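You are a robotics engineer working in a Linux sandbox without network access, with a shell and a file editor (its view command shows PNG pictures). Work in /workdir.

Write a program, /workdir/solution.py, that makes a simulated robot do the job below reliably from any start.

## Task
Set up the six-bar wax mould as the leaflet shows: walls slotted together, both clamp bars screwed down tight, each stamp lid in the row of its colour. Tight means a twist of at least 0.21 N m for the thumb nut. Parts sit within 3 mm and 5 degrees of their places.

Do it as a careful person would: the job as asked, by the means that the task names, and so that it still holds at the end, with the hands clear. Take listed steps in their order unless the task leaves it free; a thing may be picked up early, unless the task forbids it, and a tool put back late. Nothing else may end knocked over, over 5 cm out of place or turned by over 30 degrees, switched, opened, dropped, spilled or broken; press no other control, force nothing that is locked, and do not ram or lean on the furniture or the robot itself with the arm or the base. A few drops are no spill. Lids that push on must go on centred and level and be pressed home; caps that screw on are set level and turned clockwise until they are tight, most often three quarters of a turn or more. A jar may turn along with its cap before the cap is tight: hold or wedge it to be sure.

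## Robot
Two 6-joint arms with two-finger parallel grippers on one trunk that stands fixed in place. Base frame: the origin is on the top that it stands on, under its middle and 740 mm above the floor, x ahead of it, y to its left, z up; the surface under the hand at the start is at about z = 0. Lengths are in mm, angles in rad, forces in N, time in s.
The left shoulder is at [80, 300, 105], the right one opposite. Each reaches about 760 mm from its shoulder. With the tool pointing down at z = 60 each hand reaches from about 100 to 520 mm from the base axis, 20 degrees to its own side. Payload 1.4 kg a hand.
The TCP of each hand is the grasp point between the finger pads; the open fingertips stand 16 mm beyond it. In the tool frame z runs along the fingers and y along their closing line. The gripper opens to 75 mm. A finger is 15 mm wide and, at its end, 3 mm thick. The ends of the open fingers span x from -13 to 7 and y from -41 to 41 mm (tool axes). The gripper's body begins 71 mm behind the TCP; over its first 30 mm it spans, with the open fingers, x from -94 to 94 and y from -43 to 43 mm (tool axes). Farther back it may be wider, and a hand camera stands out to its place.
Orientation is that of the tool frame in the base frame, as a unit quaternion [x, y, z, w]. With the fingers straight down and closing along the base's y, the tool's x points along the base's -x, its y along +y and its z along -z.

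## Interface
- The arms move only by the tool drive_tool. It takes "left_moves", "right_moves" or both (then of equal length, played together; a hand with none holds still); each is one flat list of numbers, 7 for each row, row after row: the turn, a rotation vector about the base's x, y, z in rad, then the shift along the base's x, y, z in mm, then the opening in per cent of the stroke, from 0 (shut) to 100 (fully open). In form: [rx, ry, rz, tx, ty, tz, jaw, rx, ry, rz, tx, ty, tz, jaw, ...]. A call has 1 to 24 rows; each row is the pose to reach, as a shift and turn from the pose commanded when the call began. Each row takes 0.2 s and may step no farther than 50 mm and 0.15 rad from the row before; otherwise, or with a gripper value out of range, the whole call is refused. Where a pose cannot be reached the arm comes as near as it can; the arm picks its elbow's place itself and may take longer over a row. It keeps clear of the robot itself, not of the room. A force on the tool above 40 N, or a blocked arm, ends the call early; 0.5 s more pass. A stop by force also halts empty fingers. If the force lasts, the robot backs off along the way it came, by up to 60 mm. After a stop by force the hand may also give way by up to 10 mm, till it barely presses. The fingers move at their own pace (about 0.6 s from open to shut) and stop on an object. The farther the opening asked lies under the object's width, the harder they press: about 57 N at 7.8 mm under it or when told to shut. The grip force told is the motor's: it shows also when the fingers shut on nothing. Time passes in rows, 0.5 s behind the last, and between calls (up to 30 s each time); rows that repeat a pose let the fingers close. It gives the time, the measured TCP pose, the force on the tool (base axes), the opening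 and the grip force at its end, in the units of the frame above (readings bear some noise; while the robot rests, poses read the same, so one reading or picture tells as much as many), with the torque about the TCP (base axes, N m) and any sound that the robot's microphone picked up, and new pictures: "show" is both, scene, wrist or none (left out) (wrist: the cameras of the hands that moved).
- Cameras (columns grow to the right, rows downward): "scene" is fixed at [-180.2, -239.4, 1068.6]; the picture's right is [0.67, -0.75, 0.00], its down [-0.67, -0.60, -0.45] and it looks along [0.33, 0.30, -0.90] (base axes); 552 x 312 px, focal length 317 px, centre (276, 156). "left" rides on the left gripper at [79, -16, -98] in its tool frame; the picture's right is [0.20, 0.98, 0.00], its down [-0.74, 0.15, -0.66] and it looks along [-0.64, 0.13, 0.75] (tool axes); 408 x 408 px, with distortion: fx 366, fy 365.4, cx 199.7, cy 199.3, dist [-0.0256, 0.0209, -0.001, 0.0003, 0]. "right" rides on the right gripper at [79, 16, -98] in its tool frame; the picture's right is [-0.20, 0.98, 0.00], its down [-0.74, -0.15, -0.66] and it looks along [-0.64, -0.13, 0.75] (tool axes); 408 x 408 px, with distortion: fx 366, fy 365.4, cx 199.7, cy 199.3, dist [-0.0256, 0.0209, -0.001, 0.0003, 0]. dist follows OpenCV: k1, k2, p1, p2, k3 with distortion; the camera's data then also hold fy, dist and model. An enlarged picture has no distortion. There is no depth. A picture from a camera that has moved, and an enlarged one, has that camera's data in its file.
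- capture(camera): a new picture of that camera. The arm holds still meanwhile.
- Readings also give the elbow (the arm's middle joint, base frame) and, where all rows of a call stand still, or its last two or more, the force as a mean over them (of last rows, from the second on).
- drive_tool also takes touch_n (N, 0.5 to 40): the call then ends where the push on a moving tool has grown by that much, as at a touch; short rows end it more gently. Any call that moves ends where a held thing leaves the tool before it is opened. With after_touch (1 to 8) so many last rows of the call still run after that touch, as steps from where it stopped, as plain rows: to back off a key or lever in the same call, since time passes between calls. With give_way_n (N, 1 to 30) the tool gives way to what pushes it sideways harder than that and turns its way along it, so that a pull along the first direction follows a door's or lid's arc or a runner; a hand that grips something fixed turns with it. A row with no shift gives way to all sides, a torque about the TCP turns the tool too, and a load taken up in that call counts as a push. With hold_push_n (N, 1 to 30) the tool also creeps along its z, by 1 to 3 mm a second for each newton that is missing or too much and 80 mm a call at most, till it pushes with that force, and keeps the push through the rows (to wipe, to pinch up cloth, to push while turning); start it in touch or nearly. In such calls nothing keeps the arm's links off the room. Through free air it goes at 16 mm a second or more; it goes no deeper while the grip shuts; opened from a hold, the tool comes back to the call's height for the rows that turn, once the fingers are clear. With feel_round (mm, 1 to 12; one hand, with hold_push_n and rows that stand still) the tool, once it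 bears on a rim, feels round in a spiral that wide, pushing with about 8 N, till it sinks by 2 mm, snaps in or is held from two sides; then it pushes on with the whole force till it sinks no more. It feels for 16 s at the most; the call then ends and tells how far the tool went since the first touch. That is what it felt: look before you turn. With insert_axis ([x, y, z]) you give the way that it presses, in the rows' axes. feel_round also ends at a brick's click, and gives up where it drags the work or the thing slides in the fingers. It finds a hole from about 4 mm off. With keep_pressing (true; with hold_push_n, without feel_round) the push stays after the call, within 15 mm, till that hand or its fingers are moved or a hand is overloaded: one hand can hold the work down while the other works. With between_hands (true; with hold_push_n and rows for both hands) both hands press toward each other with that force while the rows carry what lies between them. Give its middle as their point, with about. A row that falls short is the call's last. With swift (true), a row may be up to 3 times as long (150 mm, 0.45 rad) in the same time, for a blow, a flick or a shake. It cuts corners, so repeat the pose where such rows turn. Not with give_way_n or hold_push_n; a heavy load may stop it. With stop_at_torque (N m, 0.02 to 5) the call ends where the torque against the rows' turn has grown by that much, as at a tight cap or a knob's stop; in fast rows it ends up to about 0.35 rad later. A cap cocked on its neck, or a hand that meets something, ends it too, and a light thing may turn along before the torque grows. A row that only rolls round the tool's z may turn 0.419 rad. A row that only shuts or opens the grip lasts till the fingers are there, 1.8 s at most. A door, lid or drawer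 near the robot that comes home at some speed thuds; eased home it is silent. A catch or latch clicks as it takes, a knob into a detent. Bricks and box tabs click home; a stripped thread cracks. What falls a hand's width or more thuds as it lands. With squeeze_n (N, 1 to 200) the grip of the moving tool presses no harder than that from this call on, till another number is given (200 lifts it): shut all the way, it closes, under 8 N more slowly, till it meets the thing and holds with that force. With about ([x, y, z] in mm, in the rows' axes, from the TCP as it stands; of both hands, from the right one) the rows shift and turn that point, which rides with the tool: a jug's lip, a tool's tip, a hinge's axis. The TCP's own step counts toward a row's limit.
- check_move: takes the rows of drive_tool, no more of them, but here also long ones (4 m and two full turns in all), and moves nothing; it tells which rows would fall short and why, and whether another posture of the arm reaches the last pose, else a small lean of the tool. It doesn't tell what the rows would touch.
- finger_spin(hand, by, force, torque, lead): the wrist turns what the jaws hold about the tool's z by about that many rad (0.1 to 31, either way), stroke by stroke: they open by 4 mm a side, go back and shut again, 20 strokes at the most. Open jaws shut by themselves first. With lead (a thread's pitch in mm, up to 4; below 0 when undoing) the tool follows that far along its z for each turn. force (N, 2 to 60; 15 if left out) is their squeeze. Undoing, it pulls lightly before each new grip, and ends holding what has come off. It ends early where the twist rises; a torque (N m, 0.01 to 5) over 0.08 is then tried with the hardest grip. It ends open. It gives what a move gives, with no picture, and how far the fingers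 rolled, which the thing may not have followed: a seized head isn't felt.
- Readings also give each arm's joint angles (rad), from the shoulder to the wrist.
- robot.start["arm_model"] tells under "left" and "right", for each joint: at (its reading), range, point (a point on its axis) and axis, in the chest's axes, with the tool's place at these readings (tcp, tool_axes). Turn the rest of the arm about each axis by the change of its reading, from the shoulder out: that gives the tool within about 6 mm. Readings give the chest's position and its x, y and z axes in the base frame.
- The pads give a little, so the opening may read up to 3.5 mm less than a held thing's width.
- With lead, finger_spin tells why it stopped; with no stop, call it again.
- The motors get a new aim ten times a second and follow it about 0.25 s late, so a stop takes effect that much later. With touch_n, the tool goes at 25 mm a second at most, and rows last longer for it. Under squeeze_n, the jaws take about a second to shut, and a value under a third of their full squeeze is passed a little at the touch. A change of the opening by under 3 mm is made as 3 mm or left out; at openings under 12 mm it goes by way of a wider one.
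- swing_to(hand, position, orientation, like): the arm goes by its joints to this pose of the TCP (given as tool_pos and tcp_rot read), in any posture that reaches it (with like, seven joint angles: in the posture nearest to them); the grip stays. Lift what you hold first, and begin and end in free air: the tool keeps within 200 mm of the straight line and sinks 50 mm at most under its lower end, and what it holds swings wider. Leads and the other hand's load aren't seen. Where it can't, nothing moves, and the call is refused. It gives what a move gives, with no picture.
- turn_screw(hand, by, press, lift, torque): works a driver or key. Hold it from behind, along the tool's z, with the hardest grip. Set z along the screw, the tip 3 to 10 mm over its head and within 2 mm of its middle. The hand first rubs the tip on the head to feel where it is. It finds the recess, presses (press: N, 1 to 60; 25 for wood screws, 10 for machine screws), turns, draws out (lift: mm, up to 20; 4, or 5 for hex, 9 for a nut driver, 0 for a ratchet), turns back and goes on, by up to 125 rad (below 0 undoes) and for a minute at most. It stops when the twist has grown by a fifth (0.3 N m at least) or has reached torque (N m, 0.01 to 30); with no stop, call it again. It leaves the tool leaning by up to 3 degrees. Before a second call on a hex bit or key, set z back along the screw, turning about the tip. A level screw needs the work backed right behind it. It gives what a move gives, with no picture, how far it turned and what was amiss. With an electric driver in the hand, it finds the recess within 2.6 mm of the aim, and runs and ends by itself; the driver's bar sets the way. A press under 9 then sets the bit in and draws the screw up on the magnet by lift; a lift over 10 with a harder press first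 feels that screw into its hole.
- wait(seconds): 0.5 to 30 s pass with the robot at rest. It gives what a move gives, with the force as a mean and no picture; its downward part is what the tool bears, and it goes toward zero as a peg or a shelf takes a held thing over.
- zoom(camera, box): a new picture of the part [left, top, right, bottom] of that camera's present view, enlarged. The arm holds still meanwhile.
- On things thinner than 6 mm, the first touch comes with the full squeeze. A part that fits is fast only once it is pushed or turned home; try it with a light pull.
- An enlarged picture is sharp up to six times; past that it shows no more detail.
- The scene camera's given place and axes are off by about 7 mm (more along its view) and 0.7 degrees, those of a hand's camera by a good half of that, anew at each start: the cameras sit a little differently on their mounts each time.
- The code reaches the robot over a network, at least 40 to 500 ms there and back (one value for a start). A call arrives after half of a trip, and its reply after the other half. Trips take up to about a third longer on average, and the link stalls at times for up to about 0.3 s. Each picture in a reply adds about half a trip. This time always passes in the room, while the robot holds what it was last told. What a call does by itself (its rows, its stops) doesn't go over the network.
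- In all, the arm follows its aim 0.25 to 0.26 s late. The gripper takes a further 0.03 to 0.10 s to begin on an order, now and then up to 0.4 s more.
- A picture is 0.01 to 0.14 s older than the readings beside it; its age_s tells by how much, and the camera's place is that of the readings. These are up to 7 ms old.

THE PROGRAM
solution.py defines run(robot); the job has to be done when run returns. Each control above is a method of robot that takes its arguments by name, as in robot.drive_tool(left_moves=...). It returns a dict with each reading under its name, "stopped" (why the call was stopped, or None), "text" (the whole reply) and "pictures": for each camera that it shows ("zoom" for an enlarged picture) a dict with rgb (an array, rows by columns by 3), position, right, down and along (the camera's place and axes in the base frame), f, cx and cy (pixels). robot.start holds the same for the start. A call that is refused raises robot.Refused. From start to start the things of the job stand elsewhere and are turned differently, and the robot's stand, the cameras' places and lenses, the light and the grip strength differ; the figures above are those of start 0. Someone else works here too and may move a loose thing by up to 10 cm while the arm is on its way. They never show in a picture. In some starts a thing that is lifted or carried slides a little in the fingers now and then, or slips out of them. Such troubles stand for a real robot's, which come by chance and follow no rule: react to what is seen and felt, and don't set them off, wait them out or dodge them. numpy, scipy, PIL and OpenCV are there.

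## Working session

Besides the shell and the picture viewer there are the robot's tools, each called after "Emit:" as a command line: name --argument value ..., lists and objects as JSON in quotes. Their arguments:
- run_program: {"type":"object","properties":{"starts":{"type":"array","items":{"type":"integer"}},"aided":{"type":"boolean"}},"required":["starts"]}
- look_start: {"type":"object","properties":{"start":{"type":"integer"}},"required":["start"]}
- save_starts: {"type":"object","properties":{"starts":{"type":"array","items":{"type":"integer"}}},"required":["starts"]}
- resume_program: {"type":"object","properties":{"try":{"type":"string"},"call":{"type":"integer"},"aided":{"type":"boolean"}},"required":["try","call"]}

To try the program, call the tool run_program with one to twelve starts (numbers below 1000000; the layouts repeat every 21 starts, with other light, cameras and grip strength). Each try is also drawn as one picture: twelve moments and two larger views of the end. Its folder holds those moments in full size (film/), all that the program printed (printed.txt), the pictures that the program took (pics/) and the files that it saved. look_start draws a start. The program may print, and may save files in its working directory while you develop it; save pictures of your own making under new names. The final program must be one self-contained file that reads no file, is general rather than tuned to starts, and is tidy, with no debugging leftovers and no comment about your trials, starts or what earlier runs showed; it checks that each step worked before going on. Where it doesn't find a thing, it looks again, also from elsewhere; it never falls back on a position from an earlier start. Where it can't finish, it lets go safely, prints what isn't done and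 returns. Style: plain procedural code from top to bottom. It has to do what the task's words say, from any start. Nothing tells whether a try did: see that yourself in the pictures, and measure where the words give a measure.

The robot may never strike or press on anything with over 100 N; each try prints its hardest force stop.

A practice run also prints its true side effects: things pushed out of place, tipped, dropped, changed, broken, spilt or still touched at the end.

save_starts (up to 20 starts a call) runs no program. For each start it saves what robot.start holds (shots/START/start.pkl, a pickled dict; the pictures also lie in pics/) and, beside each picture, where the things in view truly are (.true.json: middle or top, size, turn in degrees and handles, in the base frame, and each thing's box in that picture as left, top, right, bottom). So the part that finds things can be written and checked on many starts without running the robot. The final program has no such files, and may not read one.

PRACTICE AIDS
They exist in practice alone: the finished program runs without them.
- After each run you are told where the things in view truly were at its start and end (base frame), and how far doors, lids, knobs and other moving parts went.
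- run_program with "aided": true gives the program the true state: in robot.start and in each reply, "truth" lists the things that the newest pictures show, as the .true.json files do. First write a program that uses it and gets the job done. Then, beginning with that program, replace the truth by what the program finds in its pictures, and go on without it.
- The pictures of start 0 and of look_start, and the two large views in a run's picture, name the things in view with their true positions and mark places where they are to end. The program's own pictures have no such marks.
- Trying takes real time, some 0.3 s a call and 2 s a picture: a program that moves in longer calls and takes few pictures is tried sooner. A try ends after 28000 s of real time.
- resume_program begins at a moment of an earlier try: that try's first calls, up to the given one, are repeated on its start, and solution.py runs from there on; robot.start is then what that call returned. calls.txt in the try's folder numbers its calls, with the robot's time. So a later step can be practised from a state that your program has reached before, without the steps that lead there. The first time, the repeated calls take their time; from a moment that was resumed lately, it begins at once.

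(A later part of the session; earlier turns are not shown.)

```bash
cd /workdir; cat src/f_move.py src/g_sight.py src/h_spot.py
```

```text
# ---------------------------------------------------------------- moving an arm

STIFFNESS = np.array([65, 65, 70, 8, 8, 8]) * 1000.0


def new_arm(robot, hand):
    q = joints_read(hand, robot.start[hand + "_joint angles"])
    mount = inverse(tool_at(hand, q)) @ given_pose(robot.start["pictures"][hand])
    arm = {"hand": hand, "q": q, "aim": q, "jaw": 75.0, "opening": 75.0, "held": None, "grip": None, "mount": mount,
           "failed": []}
    set_error(arm, np.zeros(18))
    return arm


def set_error(arm, error):
    """How the arm differs from its readings: at its six joints, at its foot and at its tool."""
    arm["error"] = error
    arm["base"] = pose(foot(arm["hand"])) @ pose(error[6:9], error[9:12]) @ pose(-foot(arm["hand"]))
    arm["tip"] = pose(error[12:15], error[15:18])


def tool_of(arm, q=None):
    """Where the tool truly is at the joint readings q, or now."""
    return body_of(arm, arm["q"] if q is None else q)[1]


def solve(arm, T):
    """The joint readings that put the tool at T, and their margin to the arm's limits in about mm."""
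    q, spare = joints_for(arm["hand"], inverse(arm["base"]) @ T @ inverse(arm["tip"]))
    q = q - arm["error"][:6]
    stretch = UPPER_ARM + FOREARM - 2 * np.sqrt(UPPER_ARM * FOREARM) * np.cos((q[2] - CRANK) / 2)
    return q, min(min(spare, stretch) - 8, 300 * np.minimum(q - LOWEST, HIGHEST - q).min())


def play_of(arm, q):
    """How far the command must lead each joint before friction lets it move."""
    reach = np.linalg.norm((links(arm["hand"], q)[0][3] - foot(arm["hand"]))[:2])
    return np.array([4.0, 0.036 * reach, 7.0, 4.5, 5.8, 6.0]) / 1000


def note(job, reply):
    for arm in job["arms"]:
        arm["q"] = joints_read(arm["hand"], reply[arm["hand"] + "_joint angles"])
        arm["opening"] = reply[arm["hand"] + "_opening"]
    return reply


def stride(arm, a, b):
    """The size of the step between two sets of joint angles, in mm; a turn counts at the rate that rows allow."""
    step = gap(tool_at(arm["hand"], a), tool_at(arm["hand"], b))
    return max(np.linalg.norm(step[:3]), 330 * np.linalg.norm(step[3:]))


def rows_for(arm, aims):
    start = tool_at(arm["hand"], arm["aim"])
    steps = [gap(start, tool_at(arm["hand"], aim)) for aim in aims]
    return {arm["hand"] + "_moves": [float(number) for step in steps for number in (*step[3:], *step[:3], arm["jaw"] / 0.75)]}


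def send(job, arm, aims):
    """Sends joint aims as rows. False if they were stopped or fell short."""
    aims = [q for a, b in zip([arm["aim"], *aims], aims) for q in np.linspace(a, b, 2 + int(stride(arm, a, b) / 46))[1:]]
    for first in range(0, len(aims), 24):
        rows = aims[first:first + 24]
        reply = note(job, job["robot"].drive_tool(**rows_for(arm, rows), show="none"))
        if reply["stopped"] or any("out of reach" in key for key in reply):
            note_("SHORT", reply["stopped"], [(k, v) for k, v in reply.items() if "out of reach" in k], rows[-1], arm["q"])
            arm["aim"] = arm["q"]
            return False
        arm["aim"] = rows[-1]
    return True


def verdict(job, arm, tool):
    """What the robot says of taking the tool straight to this pose, with the fingers as they are."""
    return job["robot"].check_move(**rows_for(arm, [solve(arm, tool)[0]]))["text"]


def paced(arm, path, pace):
    """Rows along a path of joint angles, at most `pace` mm apart and slower toward its ends."""
    fine = np.vstack([np.linspace(a, b, 2 + int(np.abs(b - a).max() / 0.1))[:-1] for a, b in zip(path, path[1:])] + [path[-1]])
    along = np.cumsum([0] + [stride(arm, a, b) + 1e-6 for a, b in zip(fine, fine[1:])])
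    share = np.linspace(0, 1, 2 + int(1.3 * along[-1] / pace))[1:]
    share -= 0.3 * np.sin(2 * np.pi * share) / (2 * np.pi)
    return np.column_stack([np.interp(share * along[-1], along, column) for column in fine.T])


def led(arm, path, lead):
    """Aims for these joint angles, each joint led by its play in the way that it turns."""
    last, aims = arm["q"], []
    for q in path:
        play = play_of(arm, q)
        lead = np.clip(lead + 6 * (q - last), -play, play)
        aims.append(q + lead)
        last = q
    return np.array(aims)


def follow(job, arm, path, pace):
    """Moves through free air along joint angles. False if it didn't get through."""
    aims = led(arm, paced(arm, [arm["q"]] + list(path), pace), arm["aim"] - arm["q"])
    through = send(job, arm, [*aims, aims[-1]])
    if through:
        arm["aim"] = arm["q"] + aims[-1] - path[-1]
    return through


def bear(job, arm, steps, at=(0, 0, 0)):
    """Takes the held part through (pose, force) steps; the soft joints are bent so that its point `at` bears that force."""
    path, bends = [], []
    for T, force in steps:
        tool = T @ inverse(arm["grip"])
        path.append(solve(arm, tool)[0])
        wrench = np.concatenate([force, np.cross(carry(T, at) - tool[:3, 3], force)])
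        bends.append(wrench @ jacobian(arm["hand"], path[-1]) / STIFFNESS)
    return send(job, arm, led(arm, path, arm["aim"] - arm["q"]) + bends)


def between(steps, counts):
    """Even rows from one (pose, force) step to the next."""
    return [(nudge(A, gap(A, B) * share), np.add(f, np.subtract(g, f) * share))
            for (A, f), (B, g), count in zip(steps, steps[1:], counts) for share in np.arange(1, count + 1) / count]


def relax(job, arm):
    send(job, arm, [arm["q"]] * 2)


def glide(job, arm, T, pace=15):
    """Moves the tool in a straight line."""
    start = tool_of(arm)
    step = gap(start, T)
    return follow(job, arm, [solve(arm, nudge(start, step * share))[0] for share in (0.25, 0.5, 0.75, 1)], pace)


def trim(job, arm, T, allowed):
    """One small step toward T, by those joints that gain more than their stick and slip loses."""
    effect = jacobian(arm["hand"], arm["q"]) / np.asarray(allowed)[:, None]
    miss = gap(tool_of(arm), T) / allowed
    jolt = (effect ** 2).sum(0) * np.array([2.3, 3.8, 4.0, 3.0, 2.3, 2.7]) ** 2 / 1e6
    options = []
    for used in np.array(list(product((0.0, 1.0), repeat=6))[1:]):
        step = np.linalg.lstsq(effect * used, miss, rcond=None)[0] * used
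        options.append((((effect @ step - miss) ** 2).sum() + jolt @ used, step))
    step = min(options, key=lambda option: option[0])[1]
    play = play_of(arm, arm["q"])
    lead = np.where(step != 0, np.sign(step) * play, np.clip(arm["aim"] - arm["q"], -play / 2, play / 2))
    before = arm["q"]
    send(job, arm, [before + step + lead] * 2)
    arm["aim"] = np.where(np.abs(arm["q"] - before) > 0.003, arm["q"] + lead, arm["aim"])


def settle(job, arm, T, allowed, tries=5):
    """Trims till the tool is at T within what is allowed (three shifts, three turns)."""
    for _ in range(tries):
        miss = gap(tool_of(arm), T)
        if (np.abs(miss) < allowed).all():
            return True
        if np.linalg.norm(miss[:3]) > 12 or np.linalg.norm(miss[3:]) > 3 * DEG:
            glide(job, arm, T)
        else:
            trim(job, arm, T, allowed)
    return bool((np.abs(gap(tool_of(arm), T)) < allowed).all())


def within(side, height, tilt, yaw):
    return np.array([side, side, height, tilt * DEG, tilt * DEG, yaw * DEG])


def set_jaw(job, arm, opening):
    if arm["jaw"] != opening:
        arm["jaw"] = opening
        send(job, arm, [arm["aim"]] * 2)


def load_of(arm):
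    return None if arm["held"] is None else carry(arm["grip"], part_points(arm["held"]["kind"]))


def detours(start, goal):
    """Ways by the joints: the straight one, those that draw the arm in, then those by other postures."""
    for draws in sorted(product((0, 0.3, 0.6, 1), repeat=2), key=sum):
        yield [q + draw * (TUCKED - q) * [0, 1, 1, 1, 0.5, 0] for q, draw in zip((start, goal), draws)] + [goal]
    random = np.random.default_rng(0)
    for _ in range(60):
        posture = random.uniform((0, -0.5, 1.2, 0.4, -0.6, -1.9), (0, 0.4, 2.2, 1.4, 0.6, 1.9))
        posture[2] -= posture[1]
        yield [q + random.uniform(0.3, 1) * (posture - q) * [0, 1, 1, 1, 1, 1] for q in (start, goal)] + [goal]


def free_paths(job, arm, start, goal):
    """The ways between two postures that touch nothing: those with ample room, then the best of the others."""
    boxes, load, narrow = obstacles(job, arm), load_of(arm), []
    for path in detours(start, goal):
        rooms = np.array([room_at(arm, q, boxes, arm["opening"], load) for q in (start, *paced(arm, [start] + path, 35))])
        index = np.arange(len(rooms))
        wanted = np.minimum(np.minimum(rooms[0] - 3 + 4 * index, rooms[-1] - 3 + 4 * index[::-1]), 30)
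        if (rooms >= wanted).all():
            yield path
        elif (rooms >= min(rooms[0] - 3, rooms[-1] - 3, 6)).all():
            narrow.append(((wanted - rooms).max(), path))
    yield from (path for _, path in sorted(narrow, key=lambda option: option[0]))


def swing(job, arm, goal):
    """Goes to the joint angles `goal` by a free way; where one proves barred, it turns back. False if there is none."""
    start, pace = arm["q"], 40 if arm["held"] is None else 28
    for path in islice(free_paths(job, arm, start, goal), 4):
        follow(job, arm, path, pace)
        if np.abs(arm["q"] - goal).max() < 0.1:
            return True
        stations = np.vstack([start, paced(arm, [start] + path, 35)])
        follow(job, arm, stations[np.argmin(np.abs(stations - arm["q"]).sum(1))::-1], pace)
    note_("NOPATH", arm["hand"], arm["q"], goal)
    return False


def park(job, arm):
    if np.abs(arm["q"] - parked(arm)).max() > 0.1:
        swing(job, arm, parked(arm))


def travel(job, arm, goal):
    park(job, other_arm(job, arm))
    return swing(job, arm, goal)


# ---------------------------------------------------------------- looking, and learning the arms' errors

FINGERS = finger_outline()


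def arm_scatter():
    """The covariance of an arm's errors. The readings put the fingertips right where the hand is straight ahead."""
    sigmas = np.diag([0.4 * DEG] * 3 + [2.4 * DEG] * 3 + [1.5, 1.5, 4] + [0.4 * DEG] * 3 + [1, 1.5, 2.5] + [0.6 * DEG] * 3)
    sigmas[6:9, 3:6] = -jacobian("left", np.array([0, 0.44, 1.35, 1.35, 0, 0]))[:3, 3:] @ sigmas[3:6, 3:6]
    return sigmas @ sigmas.T


ERROR_SCATTER = block_diag(np.diag([20, 20, 2 * DEG]) ** 2, arm_scatter(), arm_scatter())


def hang(view):
    """Puts the view's camera and hand where the arm's errors, as now known, say that they were."""
    view["tool"] = tool_of(view["arm"], view["q"])
    view["T"] = view["tool"] @ view["arm"]["mount"]
    view["blind"] = [(hand_screen(view["opening"]), view["tool"])]
    return view


def look(job, arm):
    note(job, job["robot"].wait(seconds=0.5))
    view = make_view(job["robot"].capture(camera=arm["hand"])["pictures"][arm["hand"]], None)
    view.update(arm=arm, q=arm["q"], opening=round(arm["opening"]))
    return hang(view)


def find_mount(job, arm):
    """Places the camera on the hand by where it shows the open fingers."""
    picture = job["robot"].capture(camera=arm["hand"])["pictures"][arm["hand"]]
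    found = fit([make_view(picture, arm["mount"])], FINGERS, np.eye(4), doubt(np.eye(4), arm["mount"], [4] * 3, [0.25] * 3))
    if found["met"] > 0.88:
        arm["mount"] = inverse(found["T"]) @ arm["mount"]
    return found["met"] > 0.88


def believe(job, errors, scatter):
    """Takes these as the plate's place (x, y, yaw) and the two arms' errors, and their covariance."""
    job["errors"], job["scatter"] = errors, (scatter + scatter.T) / 2
    job["plate"] = flat(*errors[:2], 0, errors[2])
    for arm, error in zip(job["arms"], errors[3:].reshape(2, -1)):
        set_error(arm, error)


def plate_seen(view, errors):
    """Where the plate would seem to be in this view, if the errors were these."""
    arm = dict(view["arm"])
    set_error(arm, errors[3:].reshape(2, -1)[HANDS.index(arm["hand"])])
    return view["tool"] @ inverse(tool_of(arm, view["q"])) @ flat(errors[0], errors[1], 0, errors[2])


def sight_mould(job, view, others=()):
    """Fits the mould in the view and takes one Kalman step. Returns where the mould seems to be, or None."""
    errors, plate = job["errors"], job["plate"]
    scatter = job["scatter"] + ERROR_SCATTER / 100 ** 2
    effect = np.column_stack([gap(plate, plate_seen(view, errors + step)) / 1e-5 for step in np.eye(len(errors)) * 1e-5])
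    stray = doubt(plate, view["tool"], [1.0] * 3, [0.25] * 3)
    found = fit([view], job["mould"], plate, np.hstack([effect @ np.linalg.cholesky(scatter), stray]), others)
    if found["met"] < 0.7 or found["count"] < 100:
        return None
    gain = scatter @ effect.T @ np.linalg.inv(effect @ scatter @ effect.T + stray @ stray.T + 4 * found["cov"])
    believe(job, errors + gain @ gap(plate, found["T"]), scatter - gain @ effect @ scatter)
    seen = inverse(view["T"]) @ found["T"]
    return hang(view)["T"] @ seen


def viewpoints(job, arm, target, distances, across):
    """Free joint angles from which the camera shows the target: steep views, or slanting ones along the heading `across`."""
    slopes, bearings, options = (90, 75, 60, 45), np.arange(0, 360, 30) * DEG, []
    if across is not None:
        slopes, bearings = (42, 50, 58), across + np.array([0, -15, 15, -30, 30, 150, 165, 180, 195, 210]) * DEG
    for distance, slope, bearing, roll in product(distances, slopes, bearings, range(-120, 121, 30)):
        if slope < 90 or roll == 0:
            camera = pose(target) @ attitude(bearing, (90 - slope) * DEG) @ pose(turn=(0, 0, (90 + roll) * DEG))
            camera = camera @ pose((0, 0, -distance), (-0.15, 0, 0))
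            q, spare = solve(arm, camera @ inverse(arm["mount"]))
            if spare > 0 and q[0] * SIDE[arm["hand"]] > -1.6:
                cost = abs(slope - slopes[0]) / 25 + abs(distance - distances[0]) / 50 + 0.3 * np.abs(q - arm["q"]).sum()
                options.append((cost, q))
    boxes = obstacles(job, arm)
    for _, q in sorted(options, key=lambda option: option[0]):
        if room_at(arm, q, boxes) > 35:
            yield q


def view_of(job, arm, target, distances=(380, 330, 280, 470), across=None):
    """Goes to where the camera shows the target, and looks. None if there is no such place."""
    for q in islice(viewpoints(job, arm, target, distances, across), 3):
        if travel(job, arm, q):
            set_jaw(job, arm, 75)
            return look(job, arm)
    return None


# ---------------------------------------------------------------- finding things by colour and outline

TABLE_HUE = np.array([-0.08, -0.29])
HUES = [("table", *TABLE_HUE), ("grey", 0.12, -0.09), ("blue", -0.3, 0.39), ("blue", -0.08, 0.2), ("green", -0.43, -0.54),
        ("green", -0.29, -0.43), ("wood", 0.42, -0.58), ("red", 0.87, -0.49), ("red", 0.62, -0.35), ("orange", 0.78, -0.8),
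        ("orange", 0.8, -1.2), ("brass", 0.36, -1.0), ("brass", 0.12, -0.65)]
NAMES = np.array([name for name, _, _ in HUES] + ["dark", "light"])
LOOKS = {"plate": [("dark", "light")], "leaflet": [("light",)], "long wall": [("light",)], "short wall": [("red", "orange")],
         "bar": [("dark",)], "nut": [("brass", "wood", "light", "orange")], "lid": [("blue",), ("green",), ("orange", "red")]}
STOCK = {"long wall": 3, "short wall": 4, "bar": 2, "nut": 2, "lid": 6}
SKIRT = block((-200, 200), (-60, 60), (-5, 6.5))


def colours_of(view):
    """The index in NAMES of each pixel's colour, with the table's green as the measure of the light."""
    if "colours" not in view:
        level = np.log(cv2.GaussianBlur(view["rgb"].astype(np.float32), (0, 0), 1.0) + 3)
        hue = level[..., ::2] - level[..., 1:2]
        table = (np.linalg.norm(hue - TABLE_HUE, axis=2) < 0.12) & (level[..., 1] > 3.4)
        bright = np.log(90)
        if table.mean() > 0.03:
            hue, bright = hue + TABLE_HUE - np.median(hue[table], axis=0), np.median(level[table][:, 1])
        index = np.argmin([(hue[..., 0] - red) ** 2 + (hue[..., 1] - blue) ** 2 for _, red, blue in HUES], axis=0)
        view["colours"] = np.where(NAMES[index] == "grey", len(HUES) + (level[..., 1] > bright + 0.3), index).astype(np.uint8)
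    return view["colours"]


def frame_points(half_x, half_y, z):
    """Points round an oblong, with nearly as many at its ends as along its sides."""
    sides = corners_of(np.linspace(-half_x, half_x, 14), (-half_y, half_y), (z,))
    return np.vstack([sides, corners_of((-half_x, half_x), np.linspace(-half_y, half_y, 8)[1:-1], (z,))])


def pattern(half_x, half_y, z, margin):
    """Points just inside a part's top face, and points just outside it."""
    return frame_points(half_x - margin, max(half_y - margin, 1), z), frame_points(half_x + margin, half_y + margin, z)


LEANING = pose(turn=(0, 30 * DEG, 0))
CARD = LEANING @ pose((0, 0, 151.5), (0, -np.pi / 2, 0))
PATTERNS = {"plate": pattern(109.5, 164.7, 16, 9), "long wall": pattern(151, 4, 34, 5), "short wall": pattern(89, 4, 25, 5),
            "bar": pattern(147, 10, 12, 5), "lid": pattern(43.5, 30, 10, 4),
            "nut": [np.pad(circle(radius, count=20), ((0, 0), (0, 1)), constant_values=15) for radius in (10, 20)],
            "leaflet": [carry(CARD, np.vstack(side)) for side in zip(*(pattern(151.5, 206, 0, margin) for margin in (2, 5, 10)))]}


def paint(field, view, corners):
    """Blanks the picture of a convex body."""
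    if (carry(inverse(view["T"]), corners)[:, 2] > 10).all():
        pixels = np.clip(project(view, corners), -3000, 3000).astype(np.int32)
        cv2.fillConvexPoly(field, cv2.convexHull(pixels), 0)


def field_of(view, colours, known=()):
    """1 where the view shows these colours, -1 where others, 0 where the hand or a known thing is."""
    field = np.where(np.isin(NAMES, colours)[colours_of(view)], 1, -1).astype(np.float32)
    if "open" not in view:
        grid = np.stack(np.meshgrid(*(np.arange(1.5, size, 4) for size in view["size"])), -1)
        rays = np.concatenate([(grid - view["centre"]) / view["f"], np.ones_like(grid[..., :1])], -1)
        shut = hidden(view["T"][:3, 3], carry(view["T"], 400 * rays.reshape(-1, 3)), view["blind"]).reshape(grid.shape[:2])
        shut = cv2.resize(shut.astype(np.uint8), tuple(view["size"]), interpolation=cv2.INTER_NEAREST)
        view["open"] = 1 - cv2.dilate(shut, np.ones((5, 5)))
    for thing in known:
        for size in BOXES[thing["kind"]]:
            paint(field, view, carry(thing["T"], corners_of(*(np.add(side, (-2, 2)) for side in size))))
    return field * view["open"]


def match(view, field, points, places):
    """For each place (x, y, z, yaw): the mean of the field inside the pattern less that outside, halved."""
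    score = 0
    cos, sin = np.cos(places[:, 3:]), np.sin(places[:, 3:])
    for sign, (x, y, z) in zip((0.5, -0.5), (part.T for part in points)):
        world = np.stack([cos * x - sin * y, sin * x + cos * y, z + 0 * cos], -1) + places[:, None, :3]
        pixels = np.clip(project(view, world), -10, 5000).astype(np.float32)
        score = score + sign * cv2.remap(field, pixels, None, cv2.INTER_LINEAR).mean(1)
    return score


def turned(points, angles):
    x, y = points.T
    return np.column_stack([x * np.cos(angles) - y * np.sin(angles), x * np.sin(angles) + y * np.cos(angles)])


def climb(score_of, places, stride):
    """Improves the best of these places by ever smaller random steps. Returns one place and its score."""
    random = np.random.default_rng(1)
    for shrink in (1, 0.7, 0.5, 0.3, 0.2, 0.1):
        best = places[np.argsort(-score_of(places))[:40]]
        steps = random.standard_normal((600, 4)) * random.uniform(0, shrink, (600, 4)) * stride
        starts = np.repeat(best, 15, axis=0)
        steps[:, :2] = turned(steps[:, :2], starts[:, 3])
        places = np.vstack([best, starts + steps])
    score = score_of(places)
    return places[np.argmax(score)], score.max()


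def candidates(view, kind, colours, known, points=None, level=0.0, least=0.3):
    """Places where the colours of the view suit this kind of part, best first."""
    random, points = np.random.default_rng(0), points or PATTERNS[kind]
    field, size = field_of(view, colours, known), np.abs(points[0]).max(0)
    for _ in range(6):
        seeds = np.argwhere(cv2.erode(field, np.ones((3, 3))) > 0)[:, ::-1]
        if len(seeds) < 30:
            return
        spots = on_level(view, seeds[random.integers(len(seeds), size=5000)], size[2] + level)
        yaws = random.uniform(-1, 1, 5000) * (np.pi / 2 if kind in STOCK else 0.3)
        inside = turned(random.uniform(-1, 1, (5000, 2)) * size[:2], yaws)
        places = np.column_stack([spots[:, :2] + inside, np.full(5000, level), yaws])
        place, score = climb(lambda tried: match(view, field, points, tried), places,
                             [size[0] / 2, size[1] / 3 + 3, 0, 8 / size[0]])
        if score < least:
            return
        T = flat(*place)
        yield T, score
        paint(field, view, carry(T, np.vstack([points[1], points[1] * [1, 1, 0]])))


def fit_part(views, kind, guess, shift=4.0, turn=3.0, others=()):
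    """Fits a part that stands on the table or in the rack."""
    skirt = [(SKIRT, guess)] if "wall" in kind else []
    found = fit(views, MODELS[kind], guess, doubt(guess, guess, [shift, shift, min(shift, 2.5)], [0.35, 0.35, turn]), skirt + list(others))
    found["loose"] = np.sqrt(np.linalg.eigvalsh(found["cov"][:2, :2]).max())
    return found
```

```bash
cd /workdir; cat src/i_survey.py src/j_plan.py
```

```text
# ---------------------------------------------------------------- taking stock of the bench

SURE = {"long wall": (0.8, 0.3), "short wall": (0.8, 0.45), "bar": (0.85, 0.5), "nut": (0.72, 0.72), "lid": (0.8, 0.5)}
RACK_FLOOR = 4.0


def furnish(job, leaflets):
    fixtures = [(kind, job["plate"]) for kind in ("plate", "rack", "room")] + [("leaflet", T @ LEANING) for T in leaflets]
    job["fixtures"] = [{"kind": kind, "T": T} for kind, T in fixtures]


def fence(job):
    """Stands in for the leaflet till that is found."""
    return [flat(job["plate"][0, 3] + 130, y) for y in (-400, 0, 400)]


def suppose(job, plate):
    """Starts afresh from this place of the plate."""
    believe(job, np.pad([*plate[:2, 3], yaw_of(plate)], (0, len(ERROR_SCATTER) - 3)), ERROR_SCATTER)
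    furnish(job, fence(job))


def learn_arm(job, arm):
    """Looks at the plate from three sides. Returns the views that showed it."""
    views = (view_of(job, arm, carry(job["plate"], (x, y, 0))) for x, y in ((0, 0), (-30, 50), (20, -80)))
    return [view for view in views if view is not None and sight_mould(job, view) is not None]


def find_plate(job):
    """Looks over the bench till a view shows the plate. Returns close views of it."""
    for x, y in ((350, 130), (350, -100), (350, 330), (250, 0), (450, 100), (350, -330)):
        arm = job["arms"][0 if y >= 0 else 1]
        suppose(job, flat(300, 0))
        view = view_of(job, arm, (x, y, 0), (520, 450, 380))
        for guess, _ in [] if view is None else list(candidates(view, "plate", LOOKS["plate"][0], []))[:2]:
            suppose(job, guess)
            views = [] if sight_mould(job, hang(view)) is None else learn_arm(job, arm)
            if len(views) >= 2:
                return views + learn_arm(job, other_arm(job, arm))
    return []


def shown(view, cells, margin):
    """Which cells of the bench the view shows well, with this much around them."""
    screens = [(block(*np.outer(half, (-1, 1))), T) for T, half in TRUNK]
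    ray = view["T"][:3, 3] - cells
    seen = (np.linalg.norm(ray, axis=1) < 620) & (ray[:, 2] > 0.6 * np.linalg.norm(ray, axis=1))
    for step in oblong(margin, margin):
        seen &= in_sight(view, cells + [*step, 0], screens)
    return seen


def tour(job, views=(), near=None, margin=25):
    """Yields new views till these and `views` have shown all of the bench within reach; `near` comes first."""
    cells = carry(job["plate"], corners_of(np.arange(-470, 340, 40), np.arange(-680, 681, 40), (10,)))
    free = distances(cells, TRUNK + boxes_of(job["fixtures"][:1])) > margin
    cells = cells[free & (np.min([np.linalg.norm(cells - foot(hand), axis=1) for hand in HANDS], axis=0) < 740)]
    for view in views:
        cells = cells[~shown(view, cells, margin)]
    target = np.array([300.0, -1.0, 0.0]) if near is None else near
    while len(cells):
        apart = np.linalg.norm(cells[:, None] - cells, axis=2)
        worth = (apart < 130).sum(1) - np.linalg.norm(cells - (target if near is None else near), axis=1) / 12
        worth += 100 * ((cells[:, 1] >= 0) == (target[1] >= 0)) * (near is None)
        index = np.argmax(worth)
        target = cells[index]
        view = view_of(job, job["arms"][0 if target[1] >= 0 else 1], target)
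        done = apart[index] < 60
        if view is not None:
            sight_mould(job, view)
            done |= shown(view, cells, margin)
            yield view
        cells = cells[~done]


def lacking(job):
    """The kinds and colours of which not all parts have a known place."""
    have = [(thing["kind"], thing["colours"]) for thing in job["things"]]
    return [(kind, colours) for kind, count in STOCK.items() for colours in LOOKS[kind]
            if have.count((kind, colours)) < count // len(LOOKS[kind])]


def suits(view, thing, T, known=()):
    """How well the view's colours suit the thing at T."""
    field = field_of(view, thing["colours"], known)
    return match(view, field, PATTERNS[thing["kind"]], np.array([[*T[:3, 3], yaw_of(T)]]))[0]


def in_rack(job, T):
    x, y, _ = carry(inverse(job["plate"]), T[:3, 3])
    return abs(x + 24) < 40 and 195 < y < 445 and abs(wrap(yaw_of(T) - yaw_of(job["plate"]), np.pi)) < 3 * DEG


def sightings(job, view):
    """The lacking parts that the view shows for sure, each with a measure of how well."""
    known = job["things"] + [fixture for fixture in job["fixtures"] if fixture["kind"] in ("plate", "leaflet")]
    for kind, colours in lacking(job):
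        least_met, least_suit = SURE[kind]
        for guess, _ in candidates(view, kind, colours, known, level=RACK_FLOOR / 2 * ("wall" in kind), least=0.85 * least_suit):
            found = fit_part([view], kind, guess)
            level = RACK_FLOOR * ("wall" in kind and in_rack(job, found["T"]))
            thing = {"kind": kind, "colours": colours, "T": levelled(found["T"], level), "level": level, "set": False}
            suit = suits(view, thing, found["T"], known)
            if suit > least_suit and found["met"] > least_met - min(suit - least_suit, 0.18):
                yield found["met"] + suit - found["loose"] / 4, thing


def take_stock(job, views):
    seen = [sighting for view in views for sighting in sightings(job, hang(view))]
    for _, thing in sorted(seen, key=lambda sighting: -sighting[0]):
        core = carry(thing["T"], part_points(thing["kind"]) * [0.8, 0.2, 0.5])
        if (thing["kind"], thing["colours"]) in lacking(job):
            if distances(core, boxes_of(job["things"] + job["fixtures"][:1])).min() > 6:
                job["things"].append(thing)


def search(job, near=None):
    """Looks over the bench till no part is lacking, first at the spot `near`."""
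    arms = [] if near is None else sorted(job["arms"], key=lambda arm: np.linalg.norm(tool_of(arm)[:3, 3] - near))
    views = chain((view_of(job, arm, near, (300, 350, 250, 420)) for arm in arms), tour(job, near=near, margin=40))
    for view in filter(None, views if lacking(job) else ()):
        take_stock(job, [view])
        if not lacking(job):
            break


def find_leaflet(job, views):
    fields = [field_of(hang(view), LOOKS["leaflet"][0], job["fixtures"][:1]) for view in views]
    places = np.random.default_rng(0).uniform([110, -300, 0, -0.2], [300, 300, 0, 0.2], (1500, 4)) + [*job["plate"][:3, 3], 0]
    place, score = climb(lambda tried: sum(match(view, field, PATTERNS["leaflet"], tried) for view, field in zip(views, fields)),
                         places, [15, 40, 0, 0.05])
    if score > 0.4:
        furnish(job, [flat(*place)])


def read_labels(job, views):
    """The colours of the lids that the labels ask for, row by row."""
    votes = np.zeros((len(ROWS), len(LOOKS["lid"])))
    for view, (row, y), (column, colours) in product(views, enumerate(ROWS), enumerate(LOOKS["lid"])):
        points = carry(job["plate"], frame_points(5, 30, PLATE_TOP) + [LABEL_X, y, 0])
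        pixels = np.rint(project(view, points[in_sight(view, points, [])])).astype(int)
        votes[row, column] += np.isin(NAMES[colours_of(view)[pixels[:, 1], pixels[:, 0]]], colours).sum()
    return [LOOKS["lid"][column] for column in linear_sum_assignment(-votes)[1]]


def survey(job):
    """Finds the plate, the leaflet and the parts. False without the plate."""
    for arm in job["arms"]:
        if not find_mount(job, arm):
            park(job, arm)
            find_mount(job, arm)
    views = find_plate(job)
    if not views:
        return False
    views += list(tour(job, views))
    furnish(job, fence(job))
    find_leaflet(job, views)
    take_stock(job, views)
    job["rows"] = read_labels(job, views)
    note_views(job, views)
    search(job)
    return True


# ---------------------------------------------------------------- choosing how to move a part

WIDTHS = {"long wall": 8.0, "short wall": 8.0, "bar": 20.0, "nut": 27.0, "lid": 17.5}
TIP_HEIGHTS = {"long wall": 12.0, "short wall": 12.0, "bar": 4.5, "nut": 5.5, "lid": 13.5}
GRIP_SPOTS = {"long wall": (0, 12, 25, 65, 80, 100), "short wall": (0, 22, 31.5, 40, 76), "bar": (0, 7, 14, 45, 80)}
PAD = np.array([-1.5, 0.0, 9.0])
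BANKS = {"long wall": (15, 25, 33, 40, 46), "short wall": (15, 25, 33, 40, 46), "nut": (5, 10)}
GAPE, RELAY_COST = 12.0, 4.0


@cache
def grasps(kind):
    """Poses of the tool in the part's frame, each with a cost for leaning and for lying off the middle."""
    spots = sorted({sign * spot for spot in GRIP_SPOTS.get(kind, (0,)) for sign in (1, -1)})
    options = []
    for spot, heading, tilt in product(spots, range(0, 180, 15 if kind == "lid" else 180), range(-40, 46, 5)):
        tool = attitude(heading * DEG, tilt * DEG) @ pose(-PAD)
        lowest = carry(tool, finger_points(0, FINGER_Z) * [1, 0, 1])[:, 2].min()
        options.append((pose((spot, 0, TIP_HEIGHTS[kind] - lowest)) @ tool, (tilt / 25) ** 2 + (spot / 50) ** 2))
    return options


def twins(kind, T):
    """The poses that look the same as T."""
    return [T @ flat(0, 0, 0, turn) for turn in np.arange(0, 360, 15 if kind == "nut" else 180) * DEG]


def opening_for(kind, bank=0.0):
    return WIDTHS[kind] + GAPE + 15 * abs(np.sin(bank))


def tipped(kind, T, bank):
    """Where a part that stands at T gets to when pads that lean across it by `bank` close on it."""
    height = 3 + (opening_for(kind, bank) / 2 + 3) * abs(np.sin(bank))
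    return T @ pose((0, 0, height), (bank, 0, 0)) @ pose((0, 0, -TIP_HEIGHTS[kind]))


def crowding(arm, q, robot, opening):
    """By how much the arm is nearer to the robot itself than is surely allowed."""
    return max(((40, 15, 15) - gaps_at(arm, q, robot, opening)).max(), 0)


def effort(arm, tool, around, opening, least, bold=False):
    """A cost for working with the tool at this pose; infinite where it can't be done.

    `around` holds the boxes of the things and those of the robot; a bold pose is left for the robot to judge.
    """
    q, spare = solve(arm, tool)
    spare = min(spare - least, solve(arm, raised(tool, 32))[1]) if spare > least else 0
    room = gaps_at(arm, q, around[0], opening)[:2].min() if spare > 0 else 0
    if room < 1.5:
        return np.inf
    crowded = crowding(arm, q, around[1], opening)
    if crowded > 13 and (gaps_at(arm, q, around[1], opening) < ((1.5, -25, -25) if bold else 1.5)).any():
        return np.inf
    failures = sum(np.linalg.norm(gap(tool, other) * [1, 1, 1, 80, 80, 80]) < 22 for other in arm["failed"])
    return 20 / (spare + 10) + 6 / (min(room, 6) + 1) - 6 / 7 + crowded / 8 + 5 * failures


def efforts(job, thing, poses, opening, least, wanted=True, bold=False):
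    """The effort for each arm, each grasp and each of the thing's poses."""
    options = grasps(thing["kind"])
    table = np.full((len(HANDS), len(options), len(poses)), np.inf)
    for arm, rows, asked in zip(job["arms"], table, np.broadcast_to(wanted, table.shape[:2])):
        around = clutter(job, arm, thing), robot_boxes(job, arm)
        for index in np.flatnonzero(asked):
            rows[index] = [effort(arm, T @ options[index][0], around, opening, least, bold) for T in poses]
    return {"poses": poses, "table": table, "least": table.min(2)}


def strike_refused(job, kind, takes, worst):
    """Asks the robot about the grasps that crowd it, best first, till it has allowed a few; strikes out the others."""
    for arm, table in zip(job["arms"], takes["table"]):
        costs, allowed, robot = table + [[cost] for _, cost in grasps(kind)], 0, robot_boxes(job, arm)
        for index, twin in np.argwhere(np.isfinite(costs))[np.argsort(costs[np.isfinite(costs)])]:
            tool = takes["poses"][twin] @ grasps(kind)[index][0]
            crowded = crowding(arm, solve(arm, tool)[0], robot, opening_for(kind)) > 0
            hopeful = allowed < 16 and costs[index, twin] < worst
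            if crowded and hopeful:
                park(job, other_arm(job, arm))
                set_jaw(job, arm, opening_for(kind))
            if crowded and (not hopeful or "no clear posture" in verdict(job, arm, raised(tool, -1))):
                table[index, twin] = np.inf
            else:
                allowed += 1
    takes["least"] = takes["table"].min(2)


def taking(job, thing, worst):
    """The efforts of taking the thing; where that is hard, the hand may lean across a nut or a wall on the bench."""
    kind = thing["kind"]
    poses = twins(kind, thing["T"])
    takes = efforts(job, thing, poses, opening_for(kind) - 2, 3, bold=True)
    strike_refused(job, kind, takes, worst)
    for bank in np.array(BANKS.get(kind, ())) * DEG:
        if thing["level"] == 0 and (takes["least"].min() > 1.3 + bank / (15 * DEG) or np.isfinite(takes["table"]).sum() < 6):
            leans = [tipped(kind, T, side * bank) for T in poses for side in (1, -1)]
            leaning = efforts(job, thing, leans, opening_for(kind, bank) - 2, 3, bold=True)
            leaning["table"] += bank / (15 * DEG) + RELAY_COST * (kind == "nut")
            strike_refused(job, kind, leaning, worst)
            takes = {"poses": takes["poses"] + leans, "table": np.dstack([takes["table"], leaning["table"]]),
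                     "least": np.minimum(takes["least"], leaning["least"])}
    return takes


def putting(job, thing, goal):
    """The efforts of putting the thing into the mould; a nut needs room to be turned clockwise."""
    kind = thing["kind"]
    poses = twins(kind, job["plate"] @ goal)
    puts = efforts(job, thing, [raised(T, 5 * (kind == "bar")) for T in poses], WIDTHS[kind] + (10 if kind == "nut" else 4), 12)
    if kind == "nut":
        runs = np.cumprod([np.isfinite(np.roll(puts["table"], step, axis=2)) for step in range(1, 9)], axis=0).sum(0)
        puts["table"] += np.where(runs >= 3, 12 / np.maximum(runs, 1) - 1.5, np.inf)
    return dict(puts, poses=poses, least=puts["table"].min(2))


def best_move(job, thing, takes, puts):
    """The cheapest way to take the thing and put it down with one grasp."""
    totals = takes["least"] + puts["least"] + [cost for _, cost in grasps(thing["kind"])]
    hand, index = np.unravel_index(np.argmin(totals), totals.shape)
    start, end = (side["poses"][np.argmin(side["table"][hand, index])] for side in (takes, puts))
    twin = min(twins(thing["kind"], thing["T"]), key=lambda T: np.linalg.norm(gap(T, start)[3:]))
    return {"cost": totals.min(), "thing": thing, "arm": job["arms"][hand], "start": twin, "end": end, "relay": False,
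            "grasp": inverse(twin) @ start @ grasps(thing["kind"])[index][0]}


def free_spots(job, thing, hands):
    """Poses on the bench with room round the thing, the handiest for these hands first."""
    kind = thing["kind"]
    others = [other for other in job["things"] + job["fixtures"] if other is not thing]
    boxes, points = TRUNK + boxes_of(others), part_points(kind) * [1, 1, 0]
    cells = corners_of(np.arange(0, 500, 20), np.arange(-600, 601, 20), (0,))
    strain = sum((np.linalg.norm(cells - foot(hand) * [1, 1, 0], axis=1) - 310) ** 2 for hand in hands)
    found = []
    for cell, yaw in product(cells[np.argsort(strain)], range(0, 180, 180 if kind == "nut" else 30)):
        T = flat(*cell, yaw * DEG)
        fresh = all(np.linalg.norm(cell - other[:3, 3]) > 50 or abs(wrap(yaw_of(other) - yaw * DEG, np.pi)) > 0.1 for other in found)
        if fresh and distances(carry(T, points), boxes).min() > 22:
            found.append(T)
            yield T


def best_relay(job, thing, takes, puts):
    """The move to a free spot from which the thing is best put in, with the cost of both moves."""
    options = []
    hands = [HANDS[np.argmin(side["least"].min(1))] for side in (takes, puts)]
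    for spot in islice(free_spots(job, thing, hands), 14):
        wanted = np.isfinite(takes["least"]) | np.isfinite(puts["least"])
        there = efforts(job, thing, twins(thing["kind"], spot), opening_for(thing["kind"]) - 2, 8, wanted)
        move = best_move(job, thing, takes, there)
        options.append(dict(move, cost=move["cost"] + best_move(job, thing, there, puts)["cost"] + RELAY_COST, relay=True))
    return options


def next_move(job, things, goal):
    """The best move that brings one of these things into its place, or nearer to it. None if there is none."""
    puts, takes, moves = putting(job, things[0], goal), [], []
    for thing in sorted(things, key=lambda thing: -distances(thing["T"][None, :3, 3], TRUNK)[0]):
        takes.append(taking(job, thing, min([move["cost"] for move in moves], default=np.inf)))
        moves.append(best_move(job, thing, takes[-1], puts))
    easiest = np.argmin([take["least"].min() for take in takes])
    if min(move["cost"] for move in moves) > takes[easiest]["least"].min() + RELAY_COST + 1.5:
        moves += best_relay(job, moves[easiest]["thing"], takes[easiest], puts)
    best = min(moves, key=lambda move: move["cost"])
    return best if np.isfinite(best["cost"]) else None
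```

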